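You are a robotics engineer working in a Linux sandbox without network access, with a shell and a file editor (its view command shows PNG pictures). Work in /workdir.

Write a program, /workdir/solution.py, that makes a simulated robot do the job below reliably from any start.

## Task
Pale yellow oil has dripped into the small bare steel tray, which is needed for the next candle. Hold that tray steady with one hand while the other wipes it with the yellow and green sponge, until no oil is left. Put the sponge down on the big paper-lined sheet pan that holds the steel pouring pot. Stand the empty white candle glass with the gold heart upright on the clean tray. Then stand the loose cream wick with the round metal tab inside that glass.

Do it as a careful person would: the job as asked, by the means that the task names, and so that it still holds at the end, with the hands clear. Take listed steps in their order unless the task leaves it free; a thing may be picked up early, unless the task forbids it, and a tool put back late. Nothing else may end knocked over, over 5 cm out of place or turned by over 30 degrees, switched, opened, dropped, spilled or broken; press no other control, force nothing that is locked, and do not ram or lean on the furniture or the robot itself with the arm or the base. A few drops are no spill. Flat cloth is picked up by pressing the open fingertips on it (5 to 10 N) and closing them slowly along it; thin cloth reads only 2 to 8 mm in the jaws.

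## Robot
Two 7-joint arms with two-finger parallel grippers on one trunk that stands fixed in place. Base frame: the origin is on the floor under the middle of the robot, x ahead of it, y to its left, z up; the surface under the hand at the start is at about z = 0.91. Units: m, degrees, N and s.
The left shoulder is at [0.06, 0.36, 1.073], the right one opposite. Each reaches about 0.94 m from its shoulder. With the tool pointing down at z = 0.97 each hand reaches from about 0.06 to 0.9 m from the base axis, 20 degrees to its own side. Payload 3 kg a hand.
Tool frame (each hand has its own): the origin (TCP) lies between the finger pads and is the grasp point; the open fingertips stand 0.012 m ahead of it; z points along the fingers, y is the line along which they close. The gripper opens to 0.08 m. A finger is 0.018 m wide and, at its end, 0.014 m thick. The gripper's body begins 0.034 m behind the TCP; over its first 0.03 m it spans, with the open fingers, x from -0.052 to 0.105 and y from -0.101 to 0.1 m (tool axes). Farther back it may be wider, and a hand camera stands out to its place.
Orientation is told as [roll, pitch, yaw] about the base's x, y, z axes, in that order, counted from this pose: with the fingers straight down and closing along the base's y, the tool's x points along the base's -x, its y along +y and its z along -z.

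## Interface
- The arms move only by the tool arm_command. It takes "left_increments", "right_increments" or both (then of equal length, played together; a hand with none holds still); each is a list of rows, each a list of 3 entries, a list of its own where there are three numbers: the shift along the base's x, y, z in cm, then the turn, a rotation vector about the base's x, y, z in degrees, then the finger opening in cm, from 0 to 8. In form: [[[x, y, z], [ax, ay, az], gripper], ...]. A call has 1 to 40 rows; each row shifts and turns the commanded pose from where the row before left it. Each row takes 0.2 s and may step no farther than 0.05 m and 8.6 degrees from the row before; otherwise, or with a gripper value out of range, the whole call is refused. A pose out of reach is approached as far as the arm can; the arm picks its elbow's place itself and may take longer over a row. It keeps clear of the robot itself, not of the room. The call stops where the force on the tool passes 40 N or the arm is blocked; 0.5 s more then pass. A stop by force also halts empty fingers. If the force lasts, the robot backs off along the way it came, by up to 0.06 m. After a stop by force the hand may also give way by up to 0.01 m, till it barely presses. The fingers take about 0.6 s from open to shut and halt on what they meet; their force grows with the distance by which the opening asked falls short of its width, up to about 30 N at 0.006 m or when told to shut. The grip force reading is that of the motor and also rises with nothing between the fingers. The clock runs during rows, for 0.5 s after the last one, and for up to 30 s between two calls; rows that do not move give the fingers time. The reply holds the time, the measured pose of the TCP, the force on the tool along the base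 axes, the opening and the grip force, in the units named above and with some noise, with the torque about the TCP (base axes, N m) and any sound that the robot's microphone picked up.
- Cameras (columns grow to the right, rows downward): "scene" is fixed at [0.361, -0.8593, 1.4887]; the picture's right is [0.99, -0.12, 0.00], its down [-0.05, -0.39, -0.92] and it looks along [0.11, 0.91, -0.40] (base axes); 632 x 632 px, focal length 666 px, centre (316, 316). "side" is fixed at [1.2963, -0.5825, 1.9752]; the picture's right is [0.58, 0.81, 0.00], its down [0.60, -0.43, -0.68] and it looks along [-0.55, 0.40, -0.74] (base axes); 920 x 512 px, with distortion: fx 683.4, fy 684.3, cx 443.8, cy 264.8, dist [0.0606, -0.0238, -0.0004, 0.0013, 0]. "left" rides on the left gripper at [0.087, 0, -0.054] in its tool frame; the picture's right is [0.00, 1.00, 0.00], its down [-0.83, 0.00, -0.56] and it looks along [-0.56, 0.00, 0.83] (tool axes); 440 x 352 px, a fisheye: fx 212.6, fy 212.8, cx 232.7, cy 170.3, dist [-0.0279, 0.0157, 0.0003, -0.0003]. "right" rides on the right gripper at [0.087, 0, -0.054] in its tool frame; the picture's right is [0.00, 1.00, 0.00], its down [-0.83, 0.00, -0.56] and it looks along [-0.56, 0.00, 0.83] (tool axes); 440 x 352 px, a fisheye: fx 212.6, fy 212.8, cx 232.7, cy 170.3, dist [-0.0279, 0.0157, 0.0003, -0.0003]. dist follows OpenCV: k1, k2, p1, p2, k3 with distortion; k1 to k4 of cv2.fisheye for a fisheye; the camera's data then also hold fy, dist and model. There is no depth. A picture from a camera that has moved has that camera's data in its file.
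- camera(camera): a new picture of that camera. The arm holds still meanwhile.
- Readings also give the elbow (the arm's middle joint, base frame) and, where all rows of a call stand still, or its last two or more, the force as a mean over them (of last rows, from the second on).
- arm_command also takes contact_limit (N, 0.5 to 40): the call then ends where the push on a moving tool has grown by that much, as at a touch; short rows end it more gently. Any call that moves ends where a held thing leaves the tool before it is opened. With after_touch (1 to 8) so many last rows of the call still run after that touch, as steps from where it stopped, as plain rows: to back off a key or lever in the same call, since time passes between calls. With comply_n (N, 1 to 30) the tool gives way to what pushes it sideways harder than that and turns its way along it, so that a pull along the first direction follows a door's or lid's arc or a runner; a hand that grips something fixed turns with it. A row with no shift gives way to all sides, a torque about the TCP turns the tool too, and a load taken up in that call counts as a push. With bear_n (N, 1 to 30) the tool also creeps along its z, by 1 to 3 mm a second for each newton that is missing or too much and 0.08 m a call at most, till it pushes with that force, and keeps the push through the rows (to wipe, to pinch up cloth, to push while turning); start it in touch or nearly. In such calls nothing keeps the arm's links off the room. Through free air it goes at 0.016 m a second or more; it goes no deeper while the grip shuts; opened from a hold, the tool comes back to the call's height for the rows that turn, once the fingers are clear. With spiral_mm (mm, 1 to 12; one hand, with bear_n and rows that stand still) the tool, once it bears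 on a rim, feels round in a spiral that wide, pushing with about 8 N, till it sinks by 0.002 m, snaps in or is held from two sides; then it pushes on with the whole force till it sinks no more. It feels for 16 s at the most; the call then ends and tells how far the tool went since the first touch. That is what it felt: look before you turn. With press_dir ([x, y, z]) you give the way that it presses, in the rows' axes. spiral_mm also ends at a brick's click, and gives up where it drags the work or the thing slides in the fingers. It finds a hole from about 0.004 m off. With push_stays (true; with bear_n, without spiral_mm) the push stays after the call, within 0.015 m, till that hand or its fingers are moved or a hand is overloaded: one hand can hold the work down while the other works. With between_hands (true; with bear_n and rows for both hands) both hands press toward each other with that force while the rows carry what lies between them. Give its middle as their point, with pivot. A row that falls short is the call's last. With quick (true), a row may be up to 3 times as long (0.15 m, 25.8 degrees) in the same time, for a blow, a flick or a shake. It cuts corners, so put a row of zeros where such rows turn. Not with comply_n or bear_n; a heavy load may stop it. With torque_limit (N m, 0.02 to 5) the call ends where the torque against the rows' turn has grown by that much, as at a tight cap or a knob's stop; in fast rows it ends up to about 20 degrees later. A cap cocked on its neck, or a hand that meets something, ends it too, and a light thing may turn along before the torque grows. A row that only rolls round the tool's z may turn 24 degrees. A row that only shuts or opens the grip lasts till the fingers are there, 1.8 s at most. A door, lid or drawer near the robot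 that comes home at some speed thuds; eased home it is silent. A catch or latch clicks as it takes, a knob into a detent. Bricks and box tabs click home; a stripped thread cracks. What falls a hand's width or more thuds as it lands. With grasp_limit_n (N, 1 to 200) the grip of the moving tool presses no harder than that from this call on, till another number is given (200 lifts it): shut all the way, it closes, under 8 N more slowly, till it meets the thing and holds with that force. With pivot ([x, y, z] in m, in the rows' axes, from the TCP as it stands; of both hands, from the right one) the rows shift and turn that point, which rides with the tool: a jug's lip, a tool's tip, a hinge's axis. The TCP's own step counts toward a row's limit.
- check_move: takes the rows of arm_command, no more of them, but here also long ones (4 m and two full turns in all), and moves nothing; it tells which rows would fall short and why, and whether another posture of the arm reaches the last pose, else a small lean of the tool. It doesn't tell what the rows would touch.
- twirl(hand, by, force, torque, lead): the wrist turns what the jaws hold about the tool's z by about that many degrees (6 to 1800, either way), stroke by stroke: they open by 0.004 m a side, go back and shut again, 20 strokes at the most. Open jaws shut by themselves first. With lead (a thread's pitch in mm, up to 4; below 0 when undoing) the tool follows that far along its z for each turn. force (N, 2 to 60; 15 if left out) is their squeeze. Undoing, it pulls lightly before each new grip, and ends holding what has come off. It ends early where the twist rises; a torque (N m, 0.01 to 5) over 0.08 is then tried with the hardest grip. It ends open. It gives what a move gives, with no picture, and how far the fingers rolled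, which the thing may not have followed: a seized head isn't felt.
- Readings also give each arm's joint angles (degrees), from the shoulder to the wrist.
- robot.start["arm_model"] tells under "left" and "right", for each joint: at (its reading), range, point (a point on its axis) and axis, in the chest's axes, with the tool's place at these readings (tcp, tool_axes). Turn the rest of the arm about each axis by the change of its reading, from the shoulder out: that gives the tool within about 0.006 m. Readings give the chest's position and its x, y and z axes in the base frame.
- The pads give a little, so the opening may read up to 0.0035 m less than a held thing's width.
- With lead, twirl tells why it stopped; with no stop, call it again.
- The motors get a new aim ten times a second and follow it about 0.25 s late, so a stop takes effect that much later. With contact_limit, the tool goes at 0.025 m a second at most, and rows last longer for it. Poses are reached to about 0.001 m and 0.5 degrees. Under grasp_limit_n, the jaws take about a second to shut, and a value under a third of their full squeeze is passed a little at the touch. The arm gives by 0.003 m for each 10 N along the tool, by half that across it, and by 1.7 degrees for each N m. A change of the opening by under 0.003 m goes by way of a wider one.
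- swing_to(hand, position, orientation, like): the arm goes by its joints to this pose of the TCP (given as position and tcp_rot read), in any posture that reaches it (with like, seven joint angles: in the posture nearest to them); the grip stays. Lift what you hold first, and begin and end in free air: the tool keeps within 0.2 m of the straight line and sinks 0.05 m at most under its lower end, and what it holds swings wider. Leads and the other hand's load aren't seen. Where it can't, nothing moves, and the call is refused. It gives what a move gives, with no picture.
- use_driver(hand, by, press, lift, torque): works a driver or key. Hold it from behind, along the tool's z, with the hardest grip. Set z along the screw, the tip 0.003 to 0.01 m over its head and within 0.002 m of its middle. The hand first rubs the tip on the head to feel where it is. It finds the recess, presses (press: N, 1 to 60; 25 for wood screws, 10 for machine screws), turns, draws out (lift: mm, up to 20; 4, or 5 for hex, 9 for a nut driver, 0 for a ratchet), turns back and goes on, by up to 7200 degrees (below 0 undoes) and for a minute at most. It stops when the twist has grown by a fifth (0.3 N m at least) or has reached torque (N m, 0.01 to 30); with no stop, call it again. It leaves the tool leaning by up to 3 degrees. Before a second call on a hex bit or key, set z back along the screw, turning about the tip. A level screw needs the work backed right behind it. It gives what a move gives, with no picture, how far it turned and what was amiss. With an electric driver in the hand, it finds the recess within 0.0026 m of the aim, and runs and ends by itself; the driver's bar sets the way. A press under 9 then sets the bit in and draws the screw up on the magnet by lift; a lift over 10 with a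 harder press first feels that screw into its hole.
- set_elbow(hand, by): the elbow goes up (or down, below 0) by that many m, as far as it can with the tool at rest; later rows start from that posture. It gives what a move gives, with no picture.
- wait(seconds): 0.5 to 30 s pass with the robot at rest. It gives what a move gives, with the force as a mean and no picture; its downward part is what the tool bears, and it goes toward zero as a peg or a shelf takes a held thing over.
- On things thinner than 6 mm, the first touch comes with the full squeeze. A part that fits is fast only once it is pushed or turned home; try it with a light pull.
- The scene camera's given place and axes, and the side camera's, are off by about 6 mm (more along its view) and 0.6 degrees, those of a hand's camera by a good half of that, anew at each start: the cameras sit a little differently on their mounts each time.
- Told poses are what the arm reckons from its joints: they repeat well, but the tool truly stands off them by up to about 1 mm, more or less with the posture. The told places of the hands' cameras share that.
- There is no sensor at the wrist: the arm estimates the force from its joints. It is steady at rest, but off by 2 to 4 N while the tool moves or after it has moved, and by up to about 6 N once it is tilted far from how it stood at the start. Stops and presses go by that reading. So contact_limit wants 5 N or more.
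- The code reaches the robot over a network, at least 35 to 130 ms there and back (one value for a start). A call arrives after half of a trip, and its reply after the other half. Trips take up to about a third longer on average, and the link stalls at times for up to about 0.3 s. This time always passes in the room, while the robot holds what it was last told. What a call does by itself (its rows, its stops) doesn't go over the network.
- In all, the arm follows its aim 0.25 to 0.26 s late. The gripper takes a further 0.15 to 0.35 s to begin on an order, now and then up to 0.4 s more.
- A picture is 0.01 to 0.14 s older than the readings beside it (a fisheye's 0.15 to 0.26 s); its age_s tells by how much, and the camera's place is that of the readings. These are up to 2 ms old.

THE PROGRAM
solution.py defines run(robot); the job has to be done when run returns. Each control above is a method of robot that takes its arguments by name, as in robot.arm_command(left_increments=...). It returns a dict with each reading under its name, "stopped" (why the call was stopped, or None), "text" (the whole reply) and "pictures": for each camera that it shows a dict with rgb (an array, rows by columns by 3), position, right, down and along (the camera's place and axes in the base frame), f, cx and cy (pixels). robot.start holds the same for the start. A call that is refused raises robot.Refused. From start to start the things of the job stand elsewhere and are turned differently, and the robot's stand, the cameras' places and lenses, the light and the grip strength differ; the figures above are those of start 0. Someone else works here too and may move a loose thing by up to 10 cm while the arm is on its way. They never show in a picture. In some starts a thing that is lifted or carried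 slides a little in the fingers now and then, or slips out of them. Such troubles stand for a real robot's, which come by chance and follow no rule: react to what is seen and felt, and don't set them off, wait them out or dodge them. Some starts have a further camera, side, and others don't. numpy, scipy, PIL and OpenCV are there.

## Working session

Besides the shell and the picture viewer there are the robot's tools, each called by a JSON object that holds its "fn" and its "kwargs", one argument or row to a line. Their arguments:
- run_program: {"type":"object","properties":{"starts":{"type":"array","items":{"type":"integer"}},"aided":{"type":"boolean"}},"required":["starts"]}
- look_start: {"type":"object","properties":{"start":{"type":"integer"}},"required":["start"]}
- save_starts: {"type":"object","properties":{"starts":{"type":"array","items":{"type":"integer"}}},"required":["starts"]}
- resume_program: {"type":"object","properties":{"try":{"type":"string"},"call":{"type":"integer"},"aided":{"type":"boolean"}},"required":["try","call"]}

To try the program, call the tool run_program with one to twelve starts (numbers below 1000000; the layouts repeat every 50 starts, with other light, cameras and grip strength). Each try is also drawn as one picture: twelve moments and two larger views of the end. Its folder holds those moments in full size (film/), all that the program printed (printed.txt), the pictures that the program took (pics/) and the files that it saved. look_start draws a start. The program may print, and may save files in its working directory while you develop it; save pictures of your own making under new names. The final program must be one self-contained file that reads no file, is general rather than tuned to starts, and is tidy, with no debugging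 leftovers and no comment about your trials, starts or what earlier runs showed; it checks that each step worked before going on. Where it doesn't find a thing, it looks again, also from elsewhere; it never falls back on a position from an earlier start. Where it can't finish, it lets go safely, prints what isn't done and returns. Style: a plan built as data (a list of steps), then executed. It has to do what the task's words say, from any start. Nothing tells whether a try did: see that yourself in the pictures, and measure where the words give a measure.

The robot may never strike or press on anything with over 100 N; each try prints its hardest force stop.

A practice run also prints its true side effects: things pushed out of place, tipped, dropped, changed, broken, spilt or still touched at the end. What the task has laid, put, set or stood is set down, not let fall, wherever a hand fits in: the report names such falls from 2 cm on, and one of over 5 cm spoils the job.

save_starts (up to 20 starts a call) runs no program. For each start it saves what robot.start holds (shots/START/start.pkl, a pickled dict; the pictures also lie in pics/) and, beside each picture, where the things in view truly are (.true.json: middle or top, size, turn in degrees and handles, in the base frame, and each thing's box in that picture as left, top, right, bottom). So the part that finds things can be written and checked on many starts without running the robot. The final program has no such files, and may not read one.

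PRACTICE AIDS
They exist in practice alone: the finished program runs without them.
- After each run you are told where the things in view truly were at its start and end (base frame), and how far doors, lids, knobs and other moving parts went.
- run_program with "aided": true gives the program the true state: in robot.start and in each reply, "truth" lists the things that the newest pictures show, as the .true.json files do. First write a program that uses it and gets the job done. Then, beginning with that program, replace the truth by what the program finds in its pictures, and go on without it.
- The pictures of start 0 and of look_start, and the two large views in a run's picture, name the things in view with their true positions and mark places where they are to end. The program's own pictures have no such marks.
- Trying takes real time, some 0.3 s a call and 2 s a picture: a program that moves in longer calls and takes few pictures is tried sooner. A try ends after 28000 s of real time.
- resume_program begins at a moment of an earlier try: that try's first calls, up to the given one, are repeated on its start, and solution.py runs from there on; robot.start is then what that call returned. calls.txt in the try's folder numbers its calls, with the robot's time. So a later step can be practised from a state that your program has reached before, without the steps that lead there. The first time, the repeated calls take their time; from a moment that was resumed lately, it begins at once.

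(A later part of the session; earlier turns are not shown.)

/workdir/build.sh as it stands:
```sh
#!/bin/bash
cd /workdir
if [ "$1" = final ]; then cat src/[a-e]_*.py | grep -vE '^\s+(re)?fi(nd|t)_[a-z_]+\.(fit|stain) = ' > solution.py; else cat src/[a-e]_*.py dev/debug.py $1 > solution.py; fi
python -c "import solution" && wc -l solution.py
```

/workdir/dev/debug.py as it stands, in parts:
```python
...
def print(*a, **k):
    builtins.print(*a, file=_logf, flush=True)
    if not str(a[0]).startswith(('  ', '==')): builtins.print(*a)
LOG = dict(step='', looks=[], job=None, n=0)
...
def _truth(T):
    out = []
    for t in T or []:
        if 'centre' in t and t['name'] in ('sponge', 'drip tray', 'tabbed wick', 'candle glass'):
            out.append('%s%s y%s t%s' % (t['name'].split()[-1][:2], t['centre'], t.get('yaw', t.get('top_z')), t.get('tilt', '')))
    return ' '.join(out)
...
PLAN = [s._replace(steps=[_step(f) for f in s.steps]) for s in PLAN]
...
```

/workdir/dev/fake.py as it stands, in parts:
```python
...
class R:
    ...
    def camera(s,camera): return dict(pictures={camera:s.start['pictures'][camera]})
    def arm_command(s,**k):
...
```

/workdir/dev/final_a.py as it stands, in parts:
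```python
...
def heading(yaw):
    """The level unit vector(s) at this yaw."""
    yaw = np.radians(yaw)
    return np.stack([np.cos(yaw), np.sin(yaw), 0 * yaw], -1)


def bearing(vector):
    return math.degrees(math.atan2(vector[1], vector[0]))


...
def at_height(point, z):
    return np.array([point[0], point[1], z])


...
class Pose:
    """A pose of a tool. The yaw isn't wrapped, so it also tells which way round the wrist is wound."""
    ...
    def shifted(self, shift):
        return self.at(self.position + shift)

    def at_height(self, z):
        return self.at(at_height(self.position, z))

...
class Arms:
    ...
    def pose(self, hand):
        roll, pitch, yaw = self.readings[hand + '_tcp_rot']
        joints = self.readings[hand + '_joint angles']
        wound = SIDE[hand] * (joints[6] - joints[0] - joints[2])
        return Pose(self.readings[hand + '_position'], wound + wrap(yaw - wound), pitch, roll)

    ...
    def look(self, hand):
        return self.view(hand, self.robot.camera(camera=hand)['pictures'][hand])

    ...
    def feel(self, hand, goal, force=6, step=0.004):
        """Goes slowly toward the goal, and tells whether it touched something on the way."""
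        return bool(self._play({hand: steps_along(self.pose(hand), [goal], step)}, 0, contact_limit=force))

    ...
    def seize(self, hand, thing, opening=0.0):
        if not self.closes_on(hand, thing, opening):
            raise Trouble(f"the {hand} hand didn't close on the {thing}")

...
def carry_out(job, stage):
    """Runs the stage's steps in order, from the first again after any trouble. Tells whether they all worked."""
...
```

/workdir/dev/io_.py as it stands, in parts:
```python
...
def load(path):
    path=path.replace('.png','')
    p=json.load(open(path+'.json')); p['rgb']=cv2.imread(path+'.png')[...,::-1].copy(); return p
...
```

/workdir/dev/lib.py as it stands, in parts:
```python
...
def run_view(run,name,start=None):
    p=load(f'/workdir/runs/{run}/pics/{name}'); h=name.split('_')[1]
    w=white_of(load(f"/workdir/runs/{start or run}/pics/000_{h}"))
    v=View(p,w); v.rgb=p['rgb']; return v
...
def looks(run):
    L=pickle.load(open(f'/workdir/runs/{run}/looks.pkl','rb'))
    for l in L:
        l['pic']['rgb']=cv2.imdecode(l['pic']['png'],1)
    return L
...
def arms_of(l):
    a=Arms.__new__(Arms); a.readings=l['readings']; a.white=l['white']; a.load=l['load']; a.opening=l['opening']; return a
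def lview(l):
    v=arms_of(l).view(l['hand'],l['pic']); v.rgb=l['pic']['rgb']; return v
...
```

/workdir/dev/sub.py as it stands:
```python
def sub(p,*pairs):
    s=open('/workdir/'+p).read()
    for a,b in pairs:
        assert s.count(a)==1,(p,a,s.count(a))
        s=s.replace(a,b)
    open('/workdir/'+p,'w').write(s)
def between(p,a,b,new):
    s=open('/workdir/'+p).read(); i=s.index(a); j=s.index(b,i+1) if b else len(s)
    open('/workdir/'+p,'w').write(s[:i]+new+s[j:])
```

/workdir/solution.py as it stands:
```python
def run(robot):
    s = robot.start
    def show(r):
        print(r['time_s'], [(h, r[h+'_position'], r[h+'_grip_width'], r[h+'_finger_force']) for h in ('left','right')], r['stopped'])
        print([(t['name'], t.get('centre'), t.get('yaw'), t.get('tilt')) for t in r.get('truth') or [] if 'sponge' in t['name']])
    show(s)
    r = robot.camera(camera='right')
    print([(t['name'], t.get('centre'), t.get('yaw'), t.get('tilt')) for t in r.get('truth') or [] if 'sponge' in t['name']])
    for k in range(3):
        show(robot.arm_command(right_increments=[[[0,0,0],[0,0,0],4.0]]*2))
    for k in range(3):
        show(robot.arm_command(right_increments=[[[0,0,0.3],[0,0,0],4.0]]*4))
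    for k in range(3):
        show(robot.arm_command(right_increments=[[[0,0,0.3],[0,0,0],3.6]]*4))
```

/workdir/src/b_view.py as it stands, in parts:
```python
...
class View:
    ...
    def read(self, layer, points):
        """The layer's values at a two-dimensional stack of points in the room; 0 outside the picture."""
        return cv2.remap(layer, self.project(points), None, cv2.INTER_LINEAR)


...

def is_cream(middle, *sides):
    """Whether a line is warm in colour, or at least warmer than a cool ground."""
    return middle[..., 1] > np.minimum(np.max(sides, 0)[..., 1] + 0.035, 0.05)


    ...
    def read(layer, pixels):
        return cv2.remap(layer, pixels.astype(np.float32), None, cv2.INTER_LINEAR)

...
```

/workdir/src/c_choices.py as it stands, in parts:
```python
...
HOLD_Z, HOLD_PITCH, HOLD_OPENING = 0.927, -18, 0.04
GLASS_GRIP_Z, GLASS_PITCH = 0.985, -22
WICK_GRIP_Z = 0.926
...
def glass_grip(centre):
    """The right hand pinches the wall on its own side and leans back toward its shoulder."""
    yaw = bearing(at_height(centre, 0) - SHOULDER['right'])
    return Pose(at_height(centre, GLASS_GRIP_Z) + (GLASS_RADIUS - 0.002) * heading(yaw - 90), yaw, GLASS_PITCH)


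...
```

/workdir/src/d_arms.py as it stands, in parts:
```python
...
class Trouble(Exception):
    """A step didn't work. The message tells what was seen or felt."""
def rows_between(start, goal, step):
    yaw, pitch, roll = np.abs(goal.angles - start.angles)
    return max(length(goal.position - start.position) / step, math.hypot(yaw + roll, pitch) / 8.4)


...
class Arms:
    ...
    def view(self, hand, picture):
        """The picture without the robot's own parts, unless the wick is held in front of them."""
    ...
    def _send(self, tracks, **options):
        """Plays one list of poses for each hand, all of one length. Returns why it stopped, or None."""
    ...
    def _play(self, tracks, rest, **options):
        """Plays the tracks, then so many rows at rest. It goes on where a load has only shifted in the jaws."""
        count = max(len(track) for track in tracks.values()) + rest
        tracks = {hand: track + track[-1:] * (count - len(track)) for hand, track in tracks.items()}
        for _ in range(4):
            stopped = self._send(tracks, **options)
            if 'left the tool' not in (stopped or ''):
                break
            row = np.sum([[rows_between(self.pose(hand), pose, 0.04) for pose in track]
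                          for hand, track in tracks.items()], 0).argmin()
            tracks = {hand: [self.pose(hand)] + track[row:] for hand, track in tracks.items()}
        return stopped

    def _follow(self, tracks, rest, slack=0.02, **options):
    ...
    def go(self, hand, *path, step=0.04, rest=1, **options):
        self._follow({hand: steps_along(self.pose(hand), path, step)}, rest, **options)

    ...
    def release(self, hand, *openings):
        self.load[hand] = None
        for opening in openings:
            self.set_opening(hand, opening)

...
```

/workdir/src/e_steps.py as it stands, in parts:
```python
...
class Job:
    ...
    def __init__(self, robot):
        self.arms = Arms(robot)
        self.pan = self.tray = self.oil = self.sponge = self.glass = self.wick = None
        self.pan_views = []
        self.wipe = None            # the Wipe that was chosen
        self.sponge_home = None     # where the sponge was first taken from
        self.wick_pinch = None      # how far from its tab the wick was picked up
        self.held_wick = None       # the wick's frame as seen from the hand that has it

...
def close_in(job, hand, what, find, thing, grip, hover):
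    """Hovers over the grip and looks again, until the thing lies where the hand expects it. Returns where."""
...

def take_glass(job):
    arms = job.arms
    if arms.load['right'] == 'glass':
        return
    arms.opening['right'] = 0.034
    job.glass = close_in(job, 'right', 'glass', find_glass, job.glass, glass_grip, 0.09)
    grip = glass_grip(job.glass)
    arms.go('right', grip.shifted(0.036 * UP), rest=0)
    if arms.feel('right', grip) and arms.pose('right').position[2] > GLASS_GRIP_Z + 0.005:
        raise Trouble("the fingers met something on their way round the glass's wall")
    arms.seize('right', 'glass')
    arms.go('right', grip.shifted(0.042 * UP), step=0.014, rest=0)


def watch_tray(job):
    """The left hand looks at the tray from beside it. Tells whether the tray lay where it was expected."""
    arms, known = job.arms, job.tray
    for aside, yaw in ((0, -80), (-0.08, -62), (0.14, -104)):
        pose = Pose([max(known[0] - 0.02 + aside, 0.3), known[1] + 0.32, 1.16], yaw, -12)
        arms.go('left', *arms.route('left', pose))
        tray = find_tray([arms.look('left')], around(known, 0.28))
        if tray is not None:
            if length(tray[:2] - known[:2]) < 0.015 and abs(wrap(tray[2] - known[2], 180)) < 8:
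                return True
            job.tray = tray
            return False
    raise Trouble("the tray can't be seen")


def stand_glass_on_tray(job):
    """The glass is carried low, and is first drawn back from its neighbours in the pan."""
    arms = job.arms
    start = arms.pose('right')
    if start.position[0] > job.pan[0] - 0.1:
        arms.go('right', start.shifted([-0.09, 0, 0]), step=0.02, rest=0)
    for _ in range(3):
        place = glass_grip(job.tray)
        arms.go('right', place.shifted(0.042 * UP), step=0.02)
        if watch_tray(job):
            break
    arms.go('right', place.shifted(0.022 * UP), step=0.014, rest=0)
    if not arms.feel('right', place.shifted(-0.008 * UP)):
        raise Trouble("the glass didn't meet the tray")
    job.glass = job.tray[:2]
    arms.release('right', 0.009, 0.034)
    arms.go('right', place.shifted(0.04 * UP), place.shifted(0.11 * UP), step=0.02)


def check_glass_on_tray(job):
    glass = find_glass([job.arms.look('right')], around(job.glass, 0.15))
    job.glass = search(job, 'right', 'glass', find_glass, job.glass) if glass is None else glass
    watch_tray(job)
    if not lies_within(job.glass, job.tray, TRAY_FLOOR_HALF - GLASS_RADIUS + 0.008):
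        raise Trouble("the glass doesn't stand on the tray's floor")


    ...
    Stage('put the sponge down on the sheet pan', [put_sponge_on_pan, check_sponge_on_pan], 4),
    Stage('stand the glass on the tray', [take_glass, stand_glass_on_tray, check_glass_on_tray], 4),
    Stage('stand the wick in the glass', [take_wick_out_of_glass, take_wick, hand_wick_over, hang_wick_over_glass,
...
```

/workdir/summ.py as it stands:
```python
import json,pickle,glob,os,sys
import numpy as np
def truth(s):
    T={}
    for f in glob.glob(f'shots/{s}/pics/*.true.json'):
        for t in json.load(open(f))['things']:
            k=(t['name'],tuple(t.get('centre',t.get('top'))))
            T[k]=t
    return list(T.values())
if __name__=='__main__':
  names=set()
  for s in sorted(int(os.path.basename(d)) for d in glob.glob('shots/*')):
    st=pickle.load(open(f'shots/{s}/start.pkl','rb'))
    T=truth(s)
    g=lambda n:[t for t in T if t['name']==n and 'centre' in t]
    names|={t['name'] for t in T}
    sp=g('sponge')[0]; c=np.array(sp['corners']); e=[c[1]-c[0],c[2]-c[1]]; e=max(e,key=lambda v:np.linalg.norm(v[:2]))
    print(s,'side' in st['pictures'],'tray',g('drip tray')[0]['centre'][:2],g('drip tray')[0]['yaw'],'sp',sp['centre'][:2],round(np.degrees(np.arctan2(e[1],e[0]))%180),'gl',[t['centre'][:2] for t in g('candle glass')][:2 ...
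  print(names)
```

{"fn": "resume_program", "kwargs": {
  "try": "041_start30",
  "call": 15,
  "aided": true
}}

```text
start 30: the program ran to its end; ended at 35 s after 10 calls; force stops 0; side effects: sponge is still touched; picture: runs/047_start30/film.png
truly, at the start (base frame, m): sponge middle [0.488, -0.162, 0.926]; drip tray middle [0.533, 0.122, 0.915], turned -8.0 degrees; front sheet pan top [0.835, -0.074, 0.912], turned -91.0 degrees; candle glass middle [0.816, -0.009, 0.956], turned -91.0 degrees; drip tray top [0.533, 0.125, 0.912], turned -8.0 degrees; tabbed wick middle [0.849, -0.077, 0.918], turned -91.0 degrees
truly, at the end (base frame, m): sponge middle [0.479, -0.162, 1.077]; drip tray middle [0.533, 0.122, 0.915], turned -8.0 degrees; front sheet pan top [0.835, -0.074, 0.912], turned -91.0 degrees; candle glass middle [0.816, -0.009, 0.956], turned -91.0 degrees; drip tray top [0.533, 0.125, 0.912], turned -8.0 degrees; tabbed wick middle [0.849, -0.077, 0.918], turned -91.0 degrees; label drawer middle [0.587, 0.28, 0.829], slid to 0.0 (shut 0.0, open 0.3); curled label strip middle [0.732, 0.031, 0.927], turned -91.0 degrees; candle glass middle [0.818, 0.093, 0.956], turned -91.0 degrees; stirring stick middle [0.838, -0.193, 0.914], turned -2.0 degrees; sheet pan middle [0.835, -0.074, 0.923], turned -91.0 degrees; stirring stick middle [0.84, -0.244, 0.914], turned -3.0 degrees; parchment liner middle [0.843, -0.074, 0.914], its own corners [[0.69, 0.137, 0.913], [0.685, -0.281, 0.913], [0.989, -0.263, 0.932], [0.993, 0.111, 0.93]], 100% lying open; kitchen scale tare button middle [0.694, 0.465, 0.929], slid to -0.0 (shut 0.0, open 0.002)
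truly, parts that move: label drawer slides from 0 (shut) to 300 (open) mm: 0 at the start, 0 to 0 on the way, 0 at the end; kitchen scale tare button slides from 0 (shut) to 2 (open) mm: -0 at the start, -0 to -0 on the way, -0 at the end
22.4 [('left', [0.4547, 0.1369, 1.0124], 0.0401, 0.0), ('right', [0.4816, -0.1638, 1.0386], 0.0382, 6.5)] stopped in row 2 (right hand): the held thing left the tool; the commanded pose is now the measured one
[('sponge', [0.48, -0.163, 1.024], None, None)]
[('sponge', [0.48, -0.163, 1.025], None, None)]
23.6 [('left', [0.4529, 0.1369, 1.0136], 0.0401, 0.1), ('right', [0.48, -0.1634, 1.0402], 0.0379, 7.2)] stopped in row 2 (right hand): the held thing left the tool; the commanded pose is now the measured one
[('sponge', [0.479, -0.163, 1.026], None, None)]
25.0 [('left', [0.4529, 0.1369, 1.0136], 0.0401, 0.1), ('right', [0.48, -0.1634, 1.0401], 0.0444, 4.9)] None
[('sponge', [0.479, -0.163, 1.027], None, None)]
25.9 [('left', [0.4529, 0.1369, 1.0136], 0.0401, 0.0), ('right', [0.48, -0.1634, 1.0401], 0.0386, 6.6)] stopped in row 2 (right hand): the held thing left the tool; the commanded pose is now the measured one
[('sponge', [0.479, -0.163, 1.026], None, None)]
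27.9 [('left', [0.4529, 0.1369, 1.0136], 0.0401, 0.0), ('right', [0.48, -0.1635, 1.0524], 0.0374, 7.2)] None
[('sponge', [0.479, -0.163, 1.038], None, None)]
29.9 [('left', [0.4529, 0.1369, 1.0136], 0.0401, 0.1), ('right', [0.48, -0.1635, 1.0639], 0.0403, 6.3)] None
[('sponge', [0.479, -0.163, 1.05], None, None)]
31.3 [('left', [0.4529, 0.1369, 1.0136], 0.0401, 0.0), ('right', [0.48, -0.1634, 1.0758], 0.0403, 5.9)] None
[('sponge', [0.479, -0.163, 1.062], None, None)]
32.4 [('left', [0.4529, 0.1369, 1.0136], 0.0401, 0.1), ('right', [0.4798, -0.1633, 1.0806], 0.0343, 7.5)] stopped in row 3 (right hand): the held thing left the tool; the commanded pose is now the measured one
[('sponge', [0.479, -0.163, 1.066], None, None)]
33.6 [('left', [0.4529, 0.1369, 1.0136], 0.0401, 0.2), ('right', [0.48, -0.1633, 1.0876], 0.0338, 8.0)] stopped in row 4 (right hand): the held thing left the tool; the commanded pose is now the measured one
[('sponge', [0.479, -0.163, 1.073], None, None)]
34.8 [('left', [0.4528, 0.1369, 1.0136], 0.0401, 0.1), ('right', [0.4797, -0.1633, 1.0914], 0.0348, 7.2)] stopped in row 3 (right hand): the held thing left the tool; the commanded pose is now the measured one
[('sponge', [0.479, -0.163, 1.077], None, None)]
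```

```bash
cd /workdir; cat > /tmp/x.py <<'E'

def body(robot):
    robot.start['pictures'] = {h: robot.camera(camera=h)['pictures'][h] for h in HANDS}
    job = Job(robot); arms = job.arms
    arms.opening = {'left': 0.074, 'right': 0.034}
    def T():
        r = robot.camera(camera='right')
        print('T', arms.readings['right_position'], [(t['centre'], t['yaw'], t['tilt']) for t in r['truth'] if t['name'] == 'candle glass'][:1])
    start = arms.pose('right'); T()
    arms.feel('right', start.shifted(-0.02 * UP), 5, 0.001); T()
    print('F', arms.readings['right_wrist_force'], arms.readings['right_moment'])
    robot.camera(camera='scene'); robot.camera(camera='side')
    arms.go('right', arms.pose('right').shifted(0.002 * UP))
    arms.seize('right', 'glass'); LOG['step'] = 'seated'; arms.look('right'); T()
    grip = arms.pose('right')
    arms.go('right', grip.shifted(0.06 * UP), step=0.014); LOG['step'] = 'lifted'; arms.look('right'); T()
    for k in range(4):
        robot.arm_command(right_increments=[[[0, 0, 0], [0, 0, 0], 0]] * 2, grasp_limit_n=[6, 4, 3, 2][k])
        robot.arm_command(right_increments=[[[0, 0, 0], [0, 0, 0], 0]] * 2, grasp_limit_n=200)
        arms.go('right', rest=2); LOG['step'] = 'loosened'; arms.look('right'); T()
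_run0 = body
E
./build.sh /tmp/x.py
```

```text
1506 solution.py
```

{"fn": "resume_program", "kwargs": {
  "try": "041_start34",
  "call": 41,
  "aided": true
}}

```text
start 34: the program ran to its end; ended at 92 s after 34 calls; force stops 0; side effects: white glass a is still touched; picture: runs/048_start34/film.png
truly, at the start (base frame, m): sponge middle [0.407, -0.13, 0.926]; drip tray middle [0.483, 0.137, 0.915], turned 111.0 degrees; front sheet pan top [0.785, -0.074, 0.912], turned -91.0 degrees; candle glass middle [0.766, -0.009, 0.956], turned -91.0 degrees; drip tray top [0.48, 0.136, 0.912], turned 111.0 degrees; tabbed wick middle [0.799, -0.077, 0.918], turned -91.0 degrees; kitchen scale tare button middle [0.644, 0.465, 0.929], slid to -0.0 (shut 0.0, open 0.002); curled label strip middle [0.682, 0.031, 0.927], turned -91.0 degrees; stirring stick middle [0.788, -0.193, 0.914], turned -2.0 degrees; kitchen scale middle [0.73, 0.52, 0.919], turned -90.0 degrees; stirring stick middle [0.79, -0.244, 0.914], turned -3.0 degrees; sheet pan middle [0.785, -0.074, 0.923], turned -91.0 degrees; parchment liner middle [0.793, -0.074, 0.914], its own corners [[0.64, 0.137, 0.913], [0.635, -0.281, 0.913], [0.939, -0.263, 0.932], [0.943, 0.111, 0.93]], 100% lying open; candle glass middle [0.768, 0.093, 0.956], turned -91.0 degrees; beaker middle [0.884, -0.186, 0.947], turned 95.0 degrees; beaker middle [0.888, -0.243, 0.947], turned 95.0 degrees
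truly, at the end (base frame, m): sponge middle [0.701, -0.145, 0.929]; drip tray middle [0.483, 0.137, 0.915], turned 111.0 degrees; front sheet pan top [0.785, -0.074, 0.912], turned -91.0 degrees; candle glass middle [0.773, -0.007, 1.004], turned -102.0 degrees; drip tray top [0.48, 0.136, 0.912], turned 111.0 degrees; tabbed wick middle [0.799, -0.078, 0.918], turned -91.0 degrees; sheet pan middle [0.785, -0.074, 0.923], turned -91.0 degrees; parchment liner middle [0.794, -0.074, 0.914], its own corners [[0.641, 0.137, 0.913], [0.635, -0.281, 0.913], [0.939, -0.263, 0.932], [0.943, 0.111, 0.931]], 100% lying open; pouring pot middle [0.869, 0.03, 0.972], turned 89.0 degrees; curled label strip middle [0.682, 0.031, 0.927], turned -91.0 degrees; candle glass middle [0.768, 0.093, 0.956], turned -91.0 degrees; stirring stick middle [0.788, -0.193, 0.914], turned -2.0 degrees; beaker middle [0.884, -0.186, 0.947], turned 95.0 degrees; stirring stick middle [0.79, -0.244, 0.914], turned -3.0 degrees; beaker middle [0.888, -0.243, 0.947], turned 95.0 degrees; bottle cap middle [1.124, -0.013, 1.073], turned -89.0 degrees
truly, parts that move: kitchen scale tare button slides from 0 (shut) to 2 (open) mm: -0 at the start, -0 to -0 on the way, -0 at the end; thermometer key slides from 0 (shut) to 2 (open) mm: -0 at the start, -0 to -0 on the way, -0 at the end
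T [0.7864, -0.0403, 0.9849] [([0.766, -0.009, 0.956], -91.0, 0)]
T [0.786, -0.0403, 0.9724] [([0.766, -0.009, 0.956], -91.0, 0)]
F [-1.3, -0.3, 0.4] [0.11, -0.03, 0.03]
T [0.7859, -0.0401, 0.9746] [([0.77, -0.007, 0.956], -99.0, 0)]
T [0.7864, -0.0403, 1.0342] [([0.773, -0.007, 1.007], -102.0, 3)]
T [0.7864, -0.0406, 1.034] [([0.773, -0.007, 1.007], -102.0, 3)]
T [0.7861, -0.0404, 1.034] [([0.772, -0.007, 1.006], -102.0, 3)]
T [0.7865, -0.0408, 1.0343] [([0.773, -0.007, 1.005], -102.0, 3)]
T [0.7867, -0.0404, 1.0341] [([0.773, -0.007, 1.004], -102.0, 4)]
END t 92.0
```

```bash
cd /workdir; cut -c1-200 runs/048_start34/log.txt; cat dev/pics.py; cat dev/lib.py; cd dev; python pics.py 048_start34:0 048_start34:1 048_start34:2 048_start34:5; ls ../runs/048_start34/pics ../runs/045_start34/pics ../runs/043_start34/pics
```

```text
T [0.7864, -0.0403, 0.9849] [([0.766, -0.009, 0.956], -91.0, 0)]
     73.7 r n20 [0.786, -0.0403, 0.9724] [27.0, -22.0, -0.0] e7.5 F [-1.3, -0.3, 0.4] w 0.0344 0.0 q [21, 39, 2, 82, 0, 36, -3] ['contact_limit'] stopped in row 18 (right hand): touch, as far along as
T [0.786, -0.0403, 0.9724] [([0.766, -0.009, 0.956], -91.0, 0)]
F [-1.3, -0.3, 0.4] [0.11, -0.03, 0.03]
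     74.9 r n1 [0.7859, -0.04, 0.9745] [27.0, -22.0, -0.0] e0.3 F [-0.8, -0.1, -0.7] w 0.0344 0.1 q [21, 39, 2, 82, 0, 36, -2]   
     76.5 r n0 [0.7859, -0.0401, 0.9746] [27.0, -22.0, -0.0] e0.1 F [-0.8, 0.0, -0.4] w 0.0044 21.9 q [21, 39, 2, 82, 0, 36, -3]   
T [0.7859, -0.0401, 0.9746] [([0.77, -0.007, 0.956], -99.0, 0)]
     78.5 r n5 [0.7864, -0.0403, 1.0342] [27.0, -22.0, -0.0] e0.7 F [-1.0, 0.1, -4.5] w 0.0041 21.8 q [21, 35, 2, 79, 0, 43, -2]   
T [0.7864, -0.0403, 1.0342] [([0.773, -0.007, 1.007], -102.0, 3)]
     81.6 r n0 [0.7864, -0.0406, 1.034] [27.0, -22.0, -0.0] e0.4 F [0.0, -0.1, -3.2] w 0.0041 21.9 q [21, 35, 2, 79, 0, 43, -2]   
T [0.7864, -0.0406, 1.034] [([0.773, -0.007, 1.007], -102.0, 3)]
     84.7 r n0 [0.7861, -0.0404, 1.034] [27.0, -22.0, 0.0] e0.4 F [-0.9, -0.3, -2.1] w 0.0041 22.3 q [21, 35, 2, 79, 0, 43, -3]   
T [0.7861, -0.0404, 1.034] [([0.772, -0.007, 1.006], -102.0, 3)]
     88.4 r n0 [0.7865, -0.0408, 1.0343] [27.0, -22.0, -0.0] e0.6 F [-0.6, 0.4, -3.1] w 0.0041 21.8 q [21, 35, 2, 79, 0, 43, -2]   
T [0.7865, -0.0408, 1.0343] [([0.773, -0.007, 1.005], -102.0, 3)]
     92.0 r n0 [0.7867, -0.0404, 1.0341] [27.0, -22.0, -0.0] e0.5 F [-0.4, 0.1, -4.2] w 0.0041 21.4 q [21, 35, 2, 79, 0, 43, -2]   
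T [0.7867, -0.0404, 1.0341] [([0.773, -0.007, 1.004], -102.0, 4)]
END t 92.0
from lib import *
# pics.py RUN:k ... : montage of looks with the expected held wick drawn
ims=[]
for a in sys.argv[1:]:
    run,k=a.split(':'); l=looks(run)[int(k)]; v=lview(l); im=cv2.resize(v.rgb[...,::-1],None,fx=1.4,fy=1.4)
    for h in HANDS:
        if l['load'][h]=='wick':
            w=carried(Frame(*l['job']['held_wick']),arms_of(l).pose(h))
            for q in v.project(w.position+wick_shape(np.linspace(0,WICK_LENGTH,8))@w.axes.T): cv2.circle(im,tuple(np.rint(q*1.4).astype(int)),2,(255,0,0),-1)
    cv2.putText(im,a,(5,20),0,0.6,(0,255,255),2); ims.append(im)
while len(ims)%3: ims.append(0*ims[0])
cv2.imwrite('/tmp/m.png',np.vstack([np.hstack(ims[i:i+3]) for i in range(0,len(ims),3)]))
import sys,glob,time,json,os; sys.path[:0]=['/workdir','/workdir/dev']
from summ import truth; from io_ import load; from mont import mont
for f in sorted(glob.glob('/workdir/src/[a-d]_*.py')): exec(compile(open(f).read(),f,'exec'))
def thing(T,name): return [t for t in T if t['name']==name and 'centre' in t]
def spyaw(sp):
    k=np.array(sp['corners']); return bearing(max([k[1]-k[0],k[2]-k[1]],key=lambda v:length(v[:2])))
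import pickle
def start_views(s):
    S=pickle.load(open(f'/workdir/shots/{s}/start.pkl','rb')); V={}
    P={h:Pose(S[h+'_position'],*S[h+'_tcp_rot'][::-1]) for h in HANDS}
    for h in HANDS:
        f=finger_balls(0.08); f[:,:3]=P[h].position+f[:,:3]@P[h].axes.T
        V[h]=View(S['pictures'][h],white_of(S['pictures'][h]),np.vstack([f,arm_balls(OTHER[h],P[OTHER[h]],0.08)])); V[h].rgb=S['pictures'][h]['rgb']
    return V
def show(layer): return ((np.clip(layer,-1,1)+1)*127).astype(np.uint8)
def run_view(run,name,start=None):
    p=load(f'/workdir/runs/{run}/pics/{name}'); h=name.split('_')[1]
    w=white_of(load(f"/workdir/runs/{start or run}/pics/000_{h}"))
    v=View(p,w); v.rgb=p['rgb']; return v
def draw_wick(v,w,im=None,col=(255,0,0)):
    im=v.rgb[...,::-1].copy() if im is None else im
    if w is None: return im
    for q in v.project(np.vstack([w.position+wick_shape(np.linspace(0,WICK_LENGTH,12))@w.axes.T,w.position+TAB_RADIUS*heading(np.arange(0,360,45))@w.axes.T])): cv2.circle(im,tuple(np.rint(q).astype(int)),1,col,-1)
    return im
def looks(run):
    L=pickle.load(open(f'/workdir/runs/{run}/looks.pkl','rb'))
    for l in L:
        l['pic']['rgb']=cv2.imdecode(l['pic']['png'],1)
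    return L
class FakeRobot:
    pass
def arms_of(l):
    a=Arms.__new__(Arms); a.readings=l['readings']; a.white=l['white']; a.load=l['load']; a.opening=l['opening']; return a
def lview(l):
    v=arms_of(l).view(l['hand'],l['pic']); v.rgb=l['pic']['rgb']; return v
def ltruth(l,name):
    return thing(l['pic'].get('truth') or l['readings'].get('truth') or [],name)
../runs/043_start34/pics:
057_right.json
057_right.png
058_scene.json
058_scene.png
059_side.json
059_side.png

../runs/045_start34/pics:
056_right.json
056_right.png
057_scene.json
057_scene.png
058_side.json
058_side.png

../runs/048_start34/pics:
053_left.json
053_left.png
054_right.json
054_right.png
055_right.json
055_right.png
058_right.json
058_right.png
059_scene.json
059_scene.png
060_side.json
060_side.png
063_right.json
063_right.png
064_right.json
064_right.png
066_right.json
066_right.png
067_right.json
067_right.png
072_right.json
072_right.png
073_right.json
073_right.png
078_right.json
078_right.png
079_right.json
079_right.png
083_right.json
083_right.png
084_right.json
084_right.png
089_right.json
089_right.png
090_right.json
090_right.png
```

View /tmp/m.png

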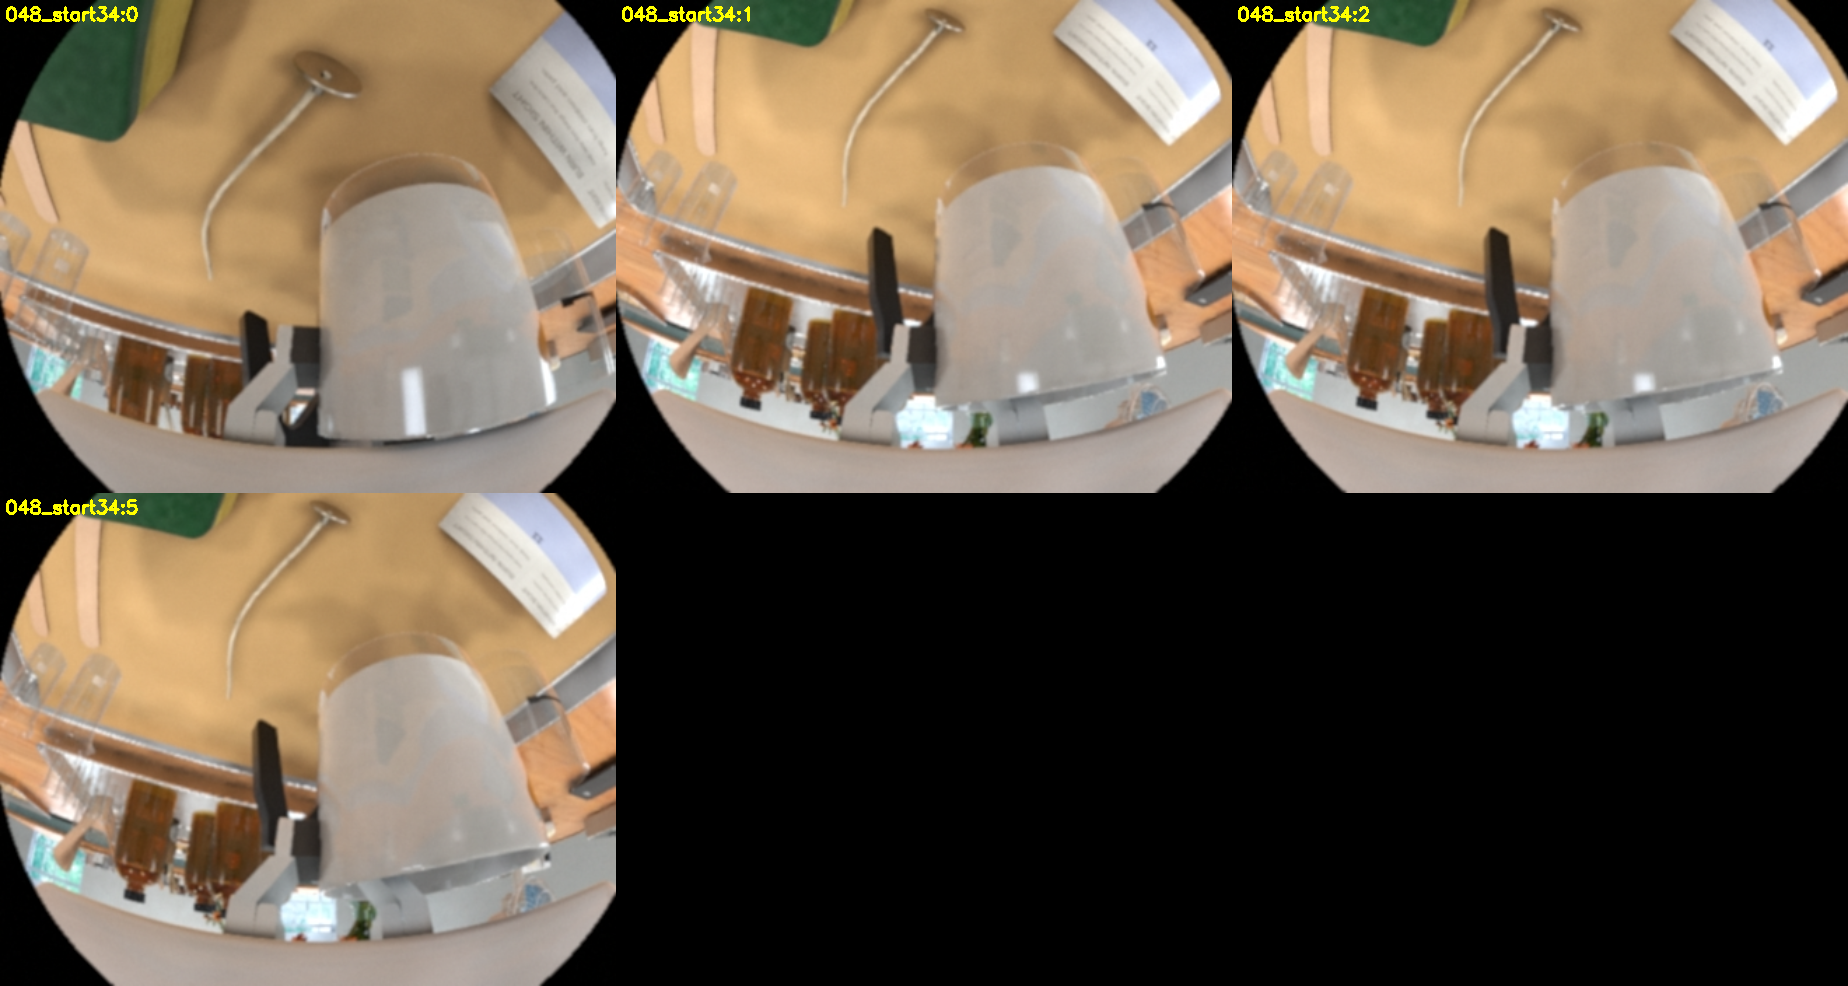

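```bash
cd /workdir; python - <<'E'
import sys; sys.path.insert(0,'dev')
from sub import sub
sub('src/b_view.py',
 ('''def is_cream(middle, *sides):''',
  '''def glass_hang(view, centre, z):
    """How far below the height z the white wall of a glass with this axis ends, as seen from close by."""
    depths = np.arange(0.03, 0.11, 0.001)
    near_side = GLASS_RADIUS * heading(bearing(view.position - at_height(centre, 0)) + np.arange(-20, 21, 5))
    white = view.read(view.grey, at_height(centre, z) + near_side - depths[:, None, None] * UP).mean(1)
    return depths[np.cumsum(white).argmax()]


def is_cream(middle, *sides):'''))
sub('src/c_choices.py', ('GLASS_GRIP_Z, GLASS_PITCH = 0.985, -22', 'GLASS_GRIP_Z, GLASS_PITCH = 0.977, -22'))
sub('src/d_arms.py',
 ('''        for _ in range(4):
            stopped = self._send(tracks, **options)
            if 'left the tool' not in (stopped or ''):
                break
            row = np.sum([[rows_between(self.pose(hand), pose, 0.04) for pose in track]
                          for hand, track in tracks.items()], 0).argmin()
            tracks = {hand: [self.pose(hand)] + track[row:] for hand, track in tracks.items()}
        return stopped
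''','''        for _ in range(12):
            stopped = self._send(tracks, **options)
            if 'left the tool' not in (stopped or ''):
                break
            away = np.sum([[rows_between(self.pose(hand), pose, 0.04) for pose in track]
                           for hand, track in tracks.items()], 0)
            row = away.argmin()
            if away[row:].max() < 0.25:
                return None
            tracks = {hand: [self.pose(hand)] + track[min(row + 1, len(track) - 1):] for hand, track in tracks.items()}
        return stopped
'''))
src=open('src/e_steps.py').read()
a=src.index('def take_glass(job):'); b=src.index('def watch_tray(job):')
src=src[:a]+'''def lift_glass(job):
    """The right hand pinches the glass's wall and lifts it. Returns how far it slid down in the fingers."""
    arms = job.arms
    arms.opening['right'] = 0.034
    job.glass = close_in(job, 'right', 'glass', find_glass, job.glass, glass_grip, 0.098)
    grip = glass_grip(job.glass)
    arms.go('right', grip.shifted(0.044 * UP), rest=0)
    if arms.feel('right', grip) and arms.pose('right').position[2] > GLASS_GRIP_Z + 0.008:
        raise Trouble("the fingers met something on their way round the glass's wall")
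    arms.seize('right', 'glass')
    seated = glass_hang(arms.look('right'), job.glass, arms.pose('right').position[2])
    arms.go('right', grip.shifted(0.045 * UP), step=0.015)
    return glass_hang(arms.look('right'), job.glass, arms.pose('right').position[2]) - seated


def set_glass_down(job, place):
    arms = job.arms
    if not arms.feel('right', place.shifted(-0.008 * UP)):
        raise Trouble("the glass didn't meet anything to stand on")
    arms.release('right', 0.009, 0.034)
    arms.go('right', place.shifted(0.05 * UP), place.shifted(0.118 * UP), step=0.02)


def take_glass(job):
    """A glass that has slid far is set down and gripped anew."""
    if job.arms.load['right'] == 'glass':
        return
    for grips_left in (2, 1, 0):
        job.glass_slide = np.clip(lift_glass(job), 0, 0.025)
        if job.glass_slide < 0.011 or not grips_left:
            return
        print('the glass has slid in the fingers and is gripped anew')
        set_glass_down(job, glass_grip(job.glass))


'''+src[b:]
a=src.index('def stand_glass_on_tray(job):'); b=src.index('def check_glass_on_tray(job):')
src=src[:a]+'''def stand_glass_on_tray(job):
    """The glass is drawn back from its neighbours, clears the pan's rim with room to slide, and goes on low."""
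    arms = job.arms
    start, low = arms.pose('right'), GLASS_GRIP_Z + job.glass_slide + 0.04
    if start.position[0] > job.pan[0] - 0.1:
        drawn = start.shifted([-0.09, 0, 0]).at_height(low + 0.02)
        place = glass_grip(job.tray).at_height(low + 0.02)
        past_rim = Pose((drawn.position + place.position) / 2, *(drawn.angles + place.angles) / 2)
        arms.go('right', start.at_height(low + 0.02), drawn, past_rim, place.at_height(low), step=0.02, rest=0)
    for _ in range(3):
        place = glass_grip(job.tray)
        arms.go('right', place.at_height(low), step=0.02)
        if watch_tray(job):
            break
    job.glass = job.tray[:2]
    set_glass_down(job, place)


'''+src[b:]
src=src.replace('''        self.wick_pinch = None ''','''        self.glass_slide = 0.0      # how far the held glass has slid down in the fingers
        self.wick_pinch = None ''')
src=src.replace("[take_glass, stand_glass_on_tray, check_glass_on_tray], 4)","[take_glass, stand_glass_on_tray, check_glass_on_tray], 5)")
open('src/e_steps.py','w').write(src)
E
cd dev; python - <<'E'
from lib import *
for l in looks('048_start34'):
    v=lview(l); p=arms_of(l).pose('right')
    print(l['step'], glass_hang(v,np.array([0.769,-0.006]),p.position[2]))
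for run,name in (('045_start34','056_right'),('043_start34','057_right')):
    v=run_view(run,name,'041_start34'); c=np.array([0.769,-0.006]) if run[:3]=='045' else np.array([0.679,-0.006])
    print(run, glass_hang(v,c,1.027))
E
```

```text
seated 0.04400000000000001
lifted 0.05100000000000002
loosened 0.05200000000000002
loosened 0.05200000000000002
loosened 0.05300000000000002
loosened 0.05400000000000002
045_start34 0.06500000000000003
043_start34 0.07100000000000004
```

```bash
cd /workdir; sed -i 's/if job.glass_slide < 0.011 or/if job.glass_slide < 0.009 or/' src/e_steps.py; cat > solution.py <<'E'
def run(robot):
    s = robot.start
    def show(r):
        print(r['time_s'], r['right_position'], r['right_grip_width'], r['right_finger_force'], r['stopped'], [t.get('centre') for t in r.get('truth') or [] if 'sponge' in t['name']])
    show(s)
    show(robot.arm_command(right_increments=[[[0,0,-2],[0,0,0],8]]*0+[[[0,0,-2],[0,0,0],3.8]]*5))
    show(robot.arm_command(right_increments=[[[0,0,0],[0,0,0],3.8]]*2))
    for lim in (7, 8, 10):
        show(robot.arm_command(right_increments=[[[0,0,0],[0,0,0],8]]*3))
        show(robot.arm_command(right_increments=[[[0,0,0],[0,0,0],0]]*3, grasp_limit_n=lim))
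        for k in range(2):
            show(robot.arm_command(right_increments=[[[0,0,1],[0,0,0],0]]*4))
            show(robot.arm_command(right_increments=[[[0,0,-1],[0,0,0],0]]*4))
E
```

```text
(no output)
```

{"fn": "resume_program", "kwargs": {
  "try": "041_start30",
  "call": 15,
  "aided": true
}}

```text
start 30: the program ran to its end; ended at 64 s after 20 calls; force stops 0; side effects: sponge was dropped, not set down; picture: runs/049_start30/film.png
truly, at the start (base frame, m): sponge middle [0.488, -0.162, 0.926]; drip tray middle [0.533, 0.122, 0.915], turned -8.0 degrees; front sheet pan top [0.835, -0.074, 0.912], turned -91.0 degrees; candle glass middle [0.816, -0.009, 0.956], turned -91.0 degrees; drip tray top [0.533, 0.125, 0.912], turned -8.0 degrees; tabbed wick middle [0.849, -0.077, 0.918], turned -91.0 degrees
truly, at the end (base frame, m): sponge middle [0.48, -0.161, 0.926]; drip tray middle [0.533, 0.122, 0.915], turned -8.0 degrees; front sheet pan top [0.835, -0.074, 0.912], turned -91.0 degrees; candle glass middle [0.816, -0.009, 0.956], turned -91.0 degrees; drip tray top [0.533, 0.125, 0.912], turned -8.0 degrees; tabbed wick middle [0.849, -0.077, 0.918], turned -91.0 degrees; label drawer middle [0.587, 0.28, 0.829], slid to 0.0 (shut 0.0, open 0.3); curled label strip middle [0.732, 0.031, 0.927], turned -91.0 degrees; stirring stick middle [0.838, -0.193, 0.914], turned -2.0 degrees; sheet pan middle [0.835, -0.074, 0.923], turned -91.0 degrees; candle glass middle [0.818, 0.093, 0.956], turned -91.0 degrees; stirring stick middle [0.84, -0.244, 0.914], turned -3.0 degrees; parchment liner middle [0.843, -0.074, 0.914], its own corners [[0.69, 0.137, 0.913], [0.685, -0.281, 0.913], [0.989, -0.263, 0.932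], [0.993, 0.111, 0.93]], 100% lying open; kitchen scale tare button middle [0.694, 0.465, 0.929], slid to -0.0 (shut 0.0, open 0.002)
truly, parts that move: label drawer slides from 0 (shut) to 300 (open) mm: 0 at the start, 0 to 0 on the way, 0 at the end; kitchen scale tare button slides from 0 (shut) to 2 (open) mm: -0 at the start, -0 to -0 on the way, -0 at the end
22.4 [0.4816, -0.1638, 1.0386] 0.0382 6.5 stopped in row 2 (right hand): the held thing left the tool; the commanded pose is now the measured one [[0.48, -0.163, 1.024]]
23.6 [0.4807, -0.1635, 0.9976] 0.0427 5.3 stopped in row 4 (right hand): the held thing left the tool; the commanded pose is now the measured one [[0.479, -0.163, 0.984]]
24.5 [0.4797, -0.1632, 0.9984] 0.042 5.4 stopped in row 2 (right hand): the held thing left the tool; the commanded pose is now the measured one [[0.479, -0.162, 0.985]]
26.1 [0.4797, -0.1632, 0.9984] 0.0799 0.0 None [[0.48, -0.161, 0.926]]
32.0 [0.4797, -0.1632, 0.9984] 0.0278 0.1 None [[0.48, -0.161, 0.926]]
33.4 [0.4793, -0.1633, 1.0382] 0.0031 0.1 None [[0.48, -0.161, 0.926]]
34.7 [0.48, -0.1626, 0.9985] 0.0 30.3 None [[0.48, -0.161, 0.926]]
36.1 [0.4791, -0.1628, 1.0383] 0.0 30.0 None [[0.48, -0.161, 0.926]]
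37.4 [0.4798, -0.1626, 0.9982] 0.0 29.9 None [[0.48, -0.161, 0.926]]
39.2 [0.4798, -0.1625, 0.9983] 0.0797 0.0 None [[0.48, -0.161, 0.926]]
45.1 [0.4798, -0.1626, 0.9983] 0.0 7.6 None [[0.48, -0.161, 0.926]]
46.5 [0.4794, -0.1631, 1.0383] 0.0 8.0 None [[0.48, -0.161, 0.926]]
47.8 [0.4794, -0.163, 0.9986] 0.0 7.8 None [[0.48, -0.161, 0.926]]
49.2 [0.4792, -0.163, 1.0387] 0.0 7.6 None [[0.48, -0.161, 0.926]]
50.6 [0.4798, -0.1628, 0.9985] 0.0 8.3 None [[0.48, -0.161, 0.926]]
52.4 [0.4798, -0.1628, 0.9985] 0.0794 0.1 None [[0.48, -0.161, 0.926]]
58.3 [0.4798, -0.1628, 0.9985] 0.0 14.4 None [[0.48, -0.161, 0.926]]
59.7 [0.4792, -0.1632, 1.0384] 0.0 14.8 None [[0.48, -0.161, 0.926]]
61.0 [0.4797, -0.163, 0.9979] 0.0 14.0 None [[0.48, -0.161, 0.926]]
62.4 [0.4792, -0.1634, 1.0385] 0.0 14.3 None [[0.48, -0.161, 0.926]]
63.7 [0.4799, -0.1629, 0.9984] 0.0 13.9 None [[0.48, -0.161, 0.926]]
```

```bash
cd /workdir; cat > solution.py <<'E'
def run(robot):
    s = robot.start
    def show(r):
        print(r['time_s'], r['right_position'], r['right_grip_width'], r['right_finger_force'], r['stopped'], [t.get('centre') for t in r.get('truth') or [] if 'sponge' in t['name']])
        return r
    z0 = show(s)['right_position'][2]
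    for lim in (6, 7, 8):
        show(robot.arm_command(right_increments=[[[0,0,0],[0,0,0],6.4]]*2))
        r = show(robot.arm_command(right_increments=[[[0,0,0],[0,0,0],0]]*3, grasp_limit_n=lim))
        for k in range(2):
            r = show(robot.arm_command(right_increments=[[[0,0,0.4],[0,0,0],0]]*4))
            r = show(robot.arm_command(right_increments=[[[0,0,25*(z0-r['right_position'][2])],[0,0,0],0]]*4))
E
```

```text
(no output)
```

{"fn": "resume_program", "kwargs": {
  "try": "041_start30",
  "call": 7,
  "aided": true
}}

```text
start 30: the program ran to its end; ended at 44 s after 18 calls; force stops 0; side effects: sponge is still touched; picture: runs/050_start30/film.png
truly, at the start (base frame, m): sponge middle [0.488, -0.162, 0.926]; drip tray middle [0.533, 0.122, 0.915], turned -8.0 degrees; front sheet pan top [0.835, -0.074, 0.912], turned -91.0 degrees; candle glass middle [0.816, -0.009, 0.956], turned -91.0 degrees; drip tray top [0.533, 0.125, 0.912], turned -8.0 degrees; tabbed wick middle [0.849, -0.077, 0.918], turned -91.0 degrees
truly, at the end (base frame, m): sponge middle [0.489, -0.161, 0.926]; drip tray middle [0.533, 0.122, 0.915], turned -8.0 degrees; front sheet pan top [0.835, -0.074, 0.912], turned -91.0 degrees; candle glass middle [0.816, -0.009, 0.956], turned -91.0 degrees; drip tray top [0.533, 0.125, 0.912], turned -8.0 degrees; tabbed wick middle [0.849, -0.077, 0.918], turned -91.0 degrees; curled label strip middle [0.732, 0.031, 0.927], turned -91.0 degrees; tool drawer middle [0.587, -0.48, 0.829], slid to 0.0 (shut 0.0, open 0.3); stirring stick middle [0.838, -0.193, 0.914], turned -2.0 degrees; sheet pan middle [0.835, -0.074, 0.923], turned -91.0 degrees; stirring stick middle [0.84, -0.244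, 0.914], turned -3.0 degrees; parchment liner middle [0.843, -0.074, 0.914], its own corners [[0.69, 0.137, 0.913], [0.685, -0.281, 0.913], [0.989, -0.263, 0.932], [0.993, 0.111, 0.93]], 100% lying open; candle glass middle [0.818, 0.093, 0.956], turned -91.0 degrees; kitchen scale tare button middle [0.694, 0.465, 0.929], slid to -0.0 (shut 0.0, open 0.002); beaker middle [0.934, -0.186, 0.947], turned 95.0 degrees
truly, parts that move: label drawer slides from 0 (shut) to 300 (open) mm: 0 at the start, 0 to 0 on the way, 0 at the end; tool drawer slides from 0 (shut) to 300 (open) mm: 0 at the start, 0 to 0 on the way, 0 at the end; kitchen scale tare button slides from 0 (shut) to 2 (open) mm: -0 at the start, -0 to -0 on the way, -0 at the end
11.1 [0.4895, -0.1625, 0.9368] 0.0799 0.1 None [[0.488, -0.162, 0.926]]
12.2 [0.4895, -0.1624, 0.9368] 0.0641 0.3 None [[0.489, -0.161, 0.926]]
18.1 [0.4895, -0.1624, 0.9372] 0.0571 2.8 None [[0.489, -0.161, 0.926]]
19.5 [0.489, -0.1625, 0.9524] 0.0559 3.1 None [[0.488, -0.161, 0.941]]
20.9 [0.4897, -0.1622, 0.9375] 0.0559 3.9 None [[0.489, -0.161, 0.926]]
22.2 [0.4893, -0.1625, 0.9531] 0.0559 3.2 None [[0.488, -0.161, 0.941]]
23.6 [0.4899, -0.1624, 0.9372] 0.0559 3.1 None [[0.489, -0.161, 0.926]]
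24.9 [0.4899, -0.1624, 0.9371] 0.0641 0.4 None [[0.489, -0.161, 0.926]]
28.2 [0.4901, -0.1625, 0.937] 0.0509 4.4 None [[0.489, -0.161, 0.926]]
30.0 [0.4893, -0.1625, 0.9531] 0.0454 5.4 None [[0.488, -0.161, 0.939]]
31.4 [0.4897, -0.1624, 0.9374] 0.0454 5.5 None [[0.489, -0.161, 0.926]]
32.7 [0.4894, -0.1626, 0.9523] 0.0454 5.2 None [[0.488, -0.161, 0.939]]
34.1 [0.4898, -0.1623, 0.938] 0.0454 5.9 None [[0.489, -0.161, 0.927]]
35.4 [0.4899, -0.1623, 0.9366] 0.0643 0.2 None [[0.489, -0.161, 0.926]]
39.0 [0.4901, -0.1623, 0.9369] 0.0492 5.3 None [[0.489, -0.161, 0.926]]
40.3 [0.4892, -0.1624, 0.9529] 0.0475 4.7 None [[0.488, -0.161, 0.941]]
41.7 [0.4896, -0.1623, 0.9377] 0.0468 5.3 None [[0.489, -0.161, 0.927]]
43.0 [0.4891, -0.1624, 0.9527] 0.0468 4.8 None [[0.488, -0.161, 0.94]]
44.4 [0.4899, -0.1625, 0.937] 0.0468 5.3 None [[0.489, -0.161, 0.926]]
```

```bash
cd /workdir; python - <<'E'
import sys; sys.path.insert(0,'dev')
from sub import sub
sub('src/d_arms.py', ("track[min(row + 1, len(track) - 1):] for hand","track[row:] for hand"))
E
cat > /tmp/x.py <<'E'

def body(robot):
    robot.start['pictures'] = {h: robot.camera(camera=h)['pictures'][h] for h in HANDS}
    job = Job(robot); arms = job.arms
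    arms.white = pickle.loads(WHITE)
    arms.opening = {'left': 0.074, 'right': 0.04}
    job.pan, job.tray, job.glass = np.array([0.783, -0.075, 89.]), np.array([0.483, 0.14, 111.]), np.array([0.768, -0.008])
    print(carry_out(job, PLAN[3]))
    print(_truth(arms.readings.get('truth')))
_run0 = body
_hang0 = glass_hang
def glass_hang(*a):
    d = _hang0(*a); print('  > hang', round(d, 3), _truth(LOG['job'].arms.readings.get('truth'))); return d
E
python - <<'E'
import pickle
L=pickle.load(open('/workdir/runs/042_start34/looks.pkl','rb'))
open('/tmp/x.py','a').write('WHITE = %r\n'%pickle.dumps(L[0]['white']))
E
./build.sh /tmp/x.py
```

```text
1531 solution.py
```

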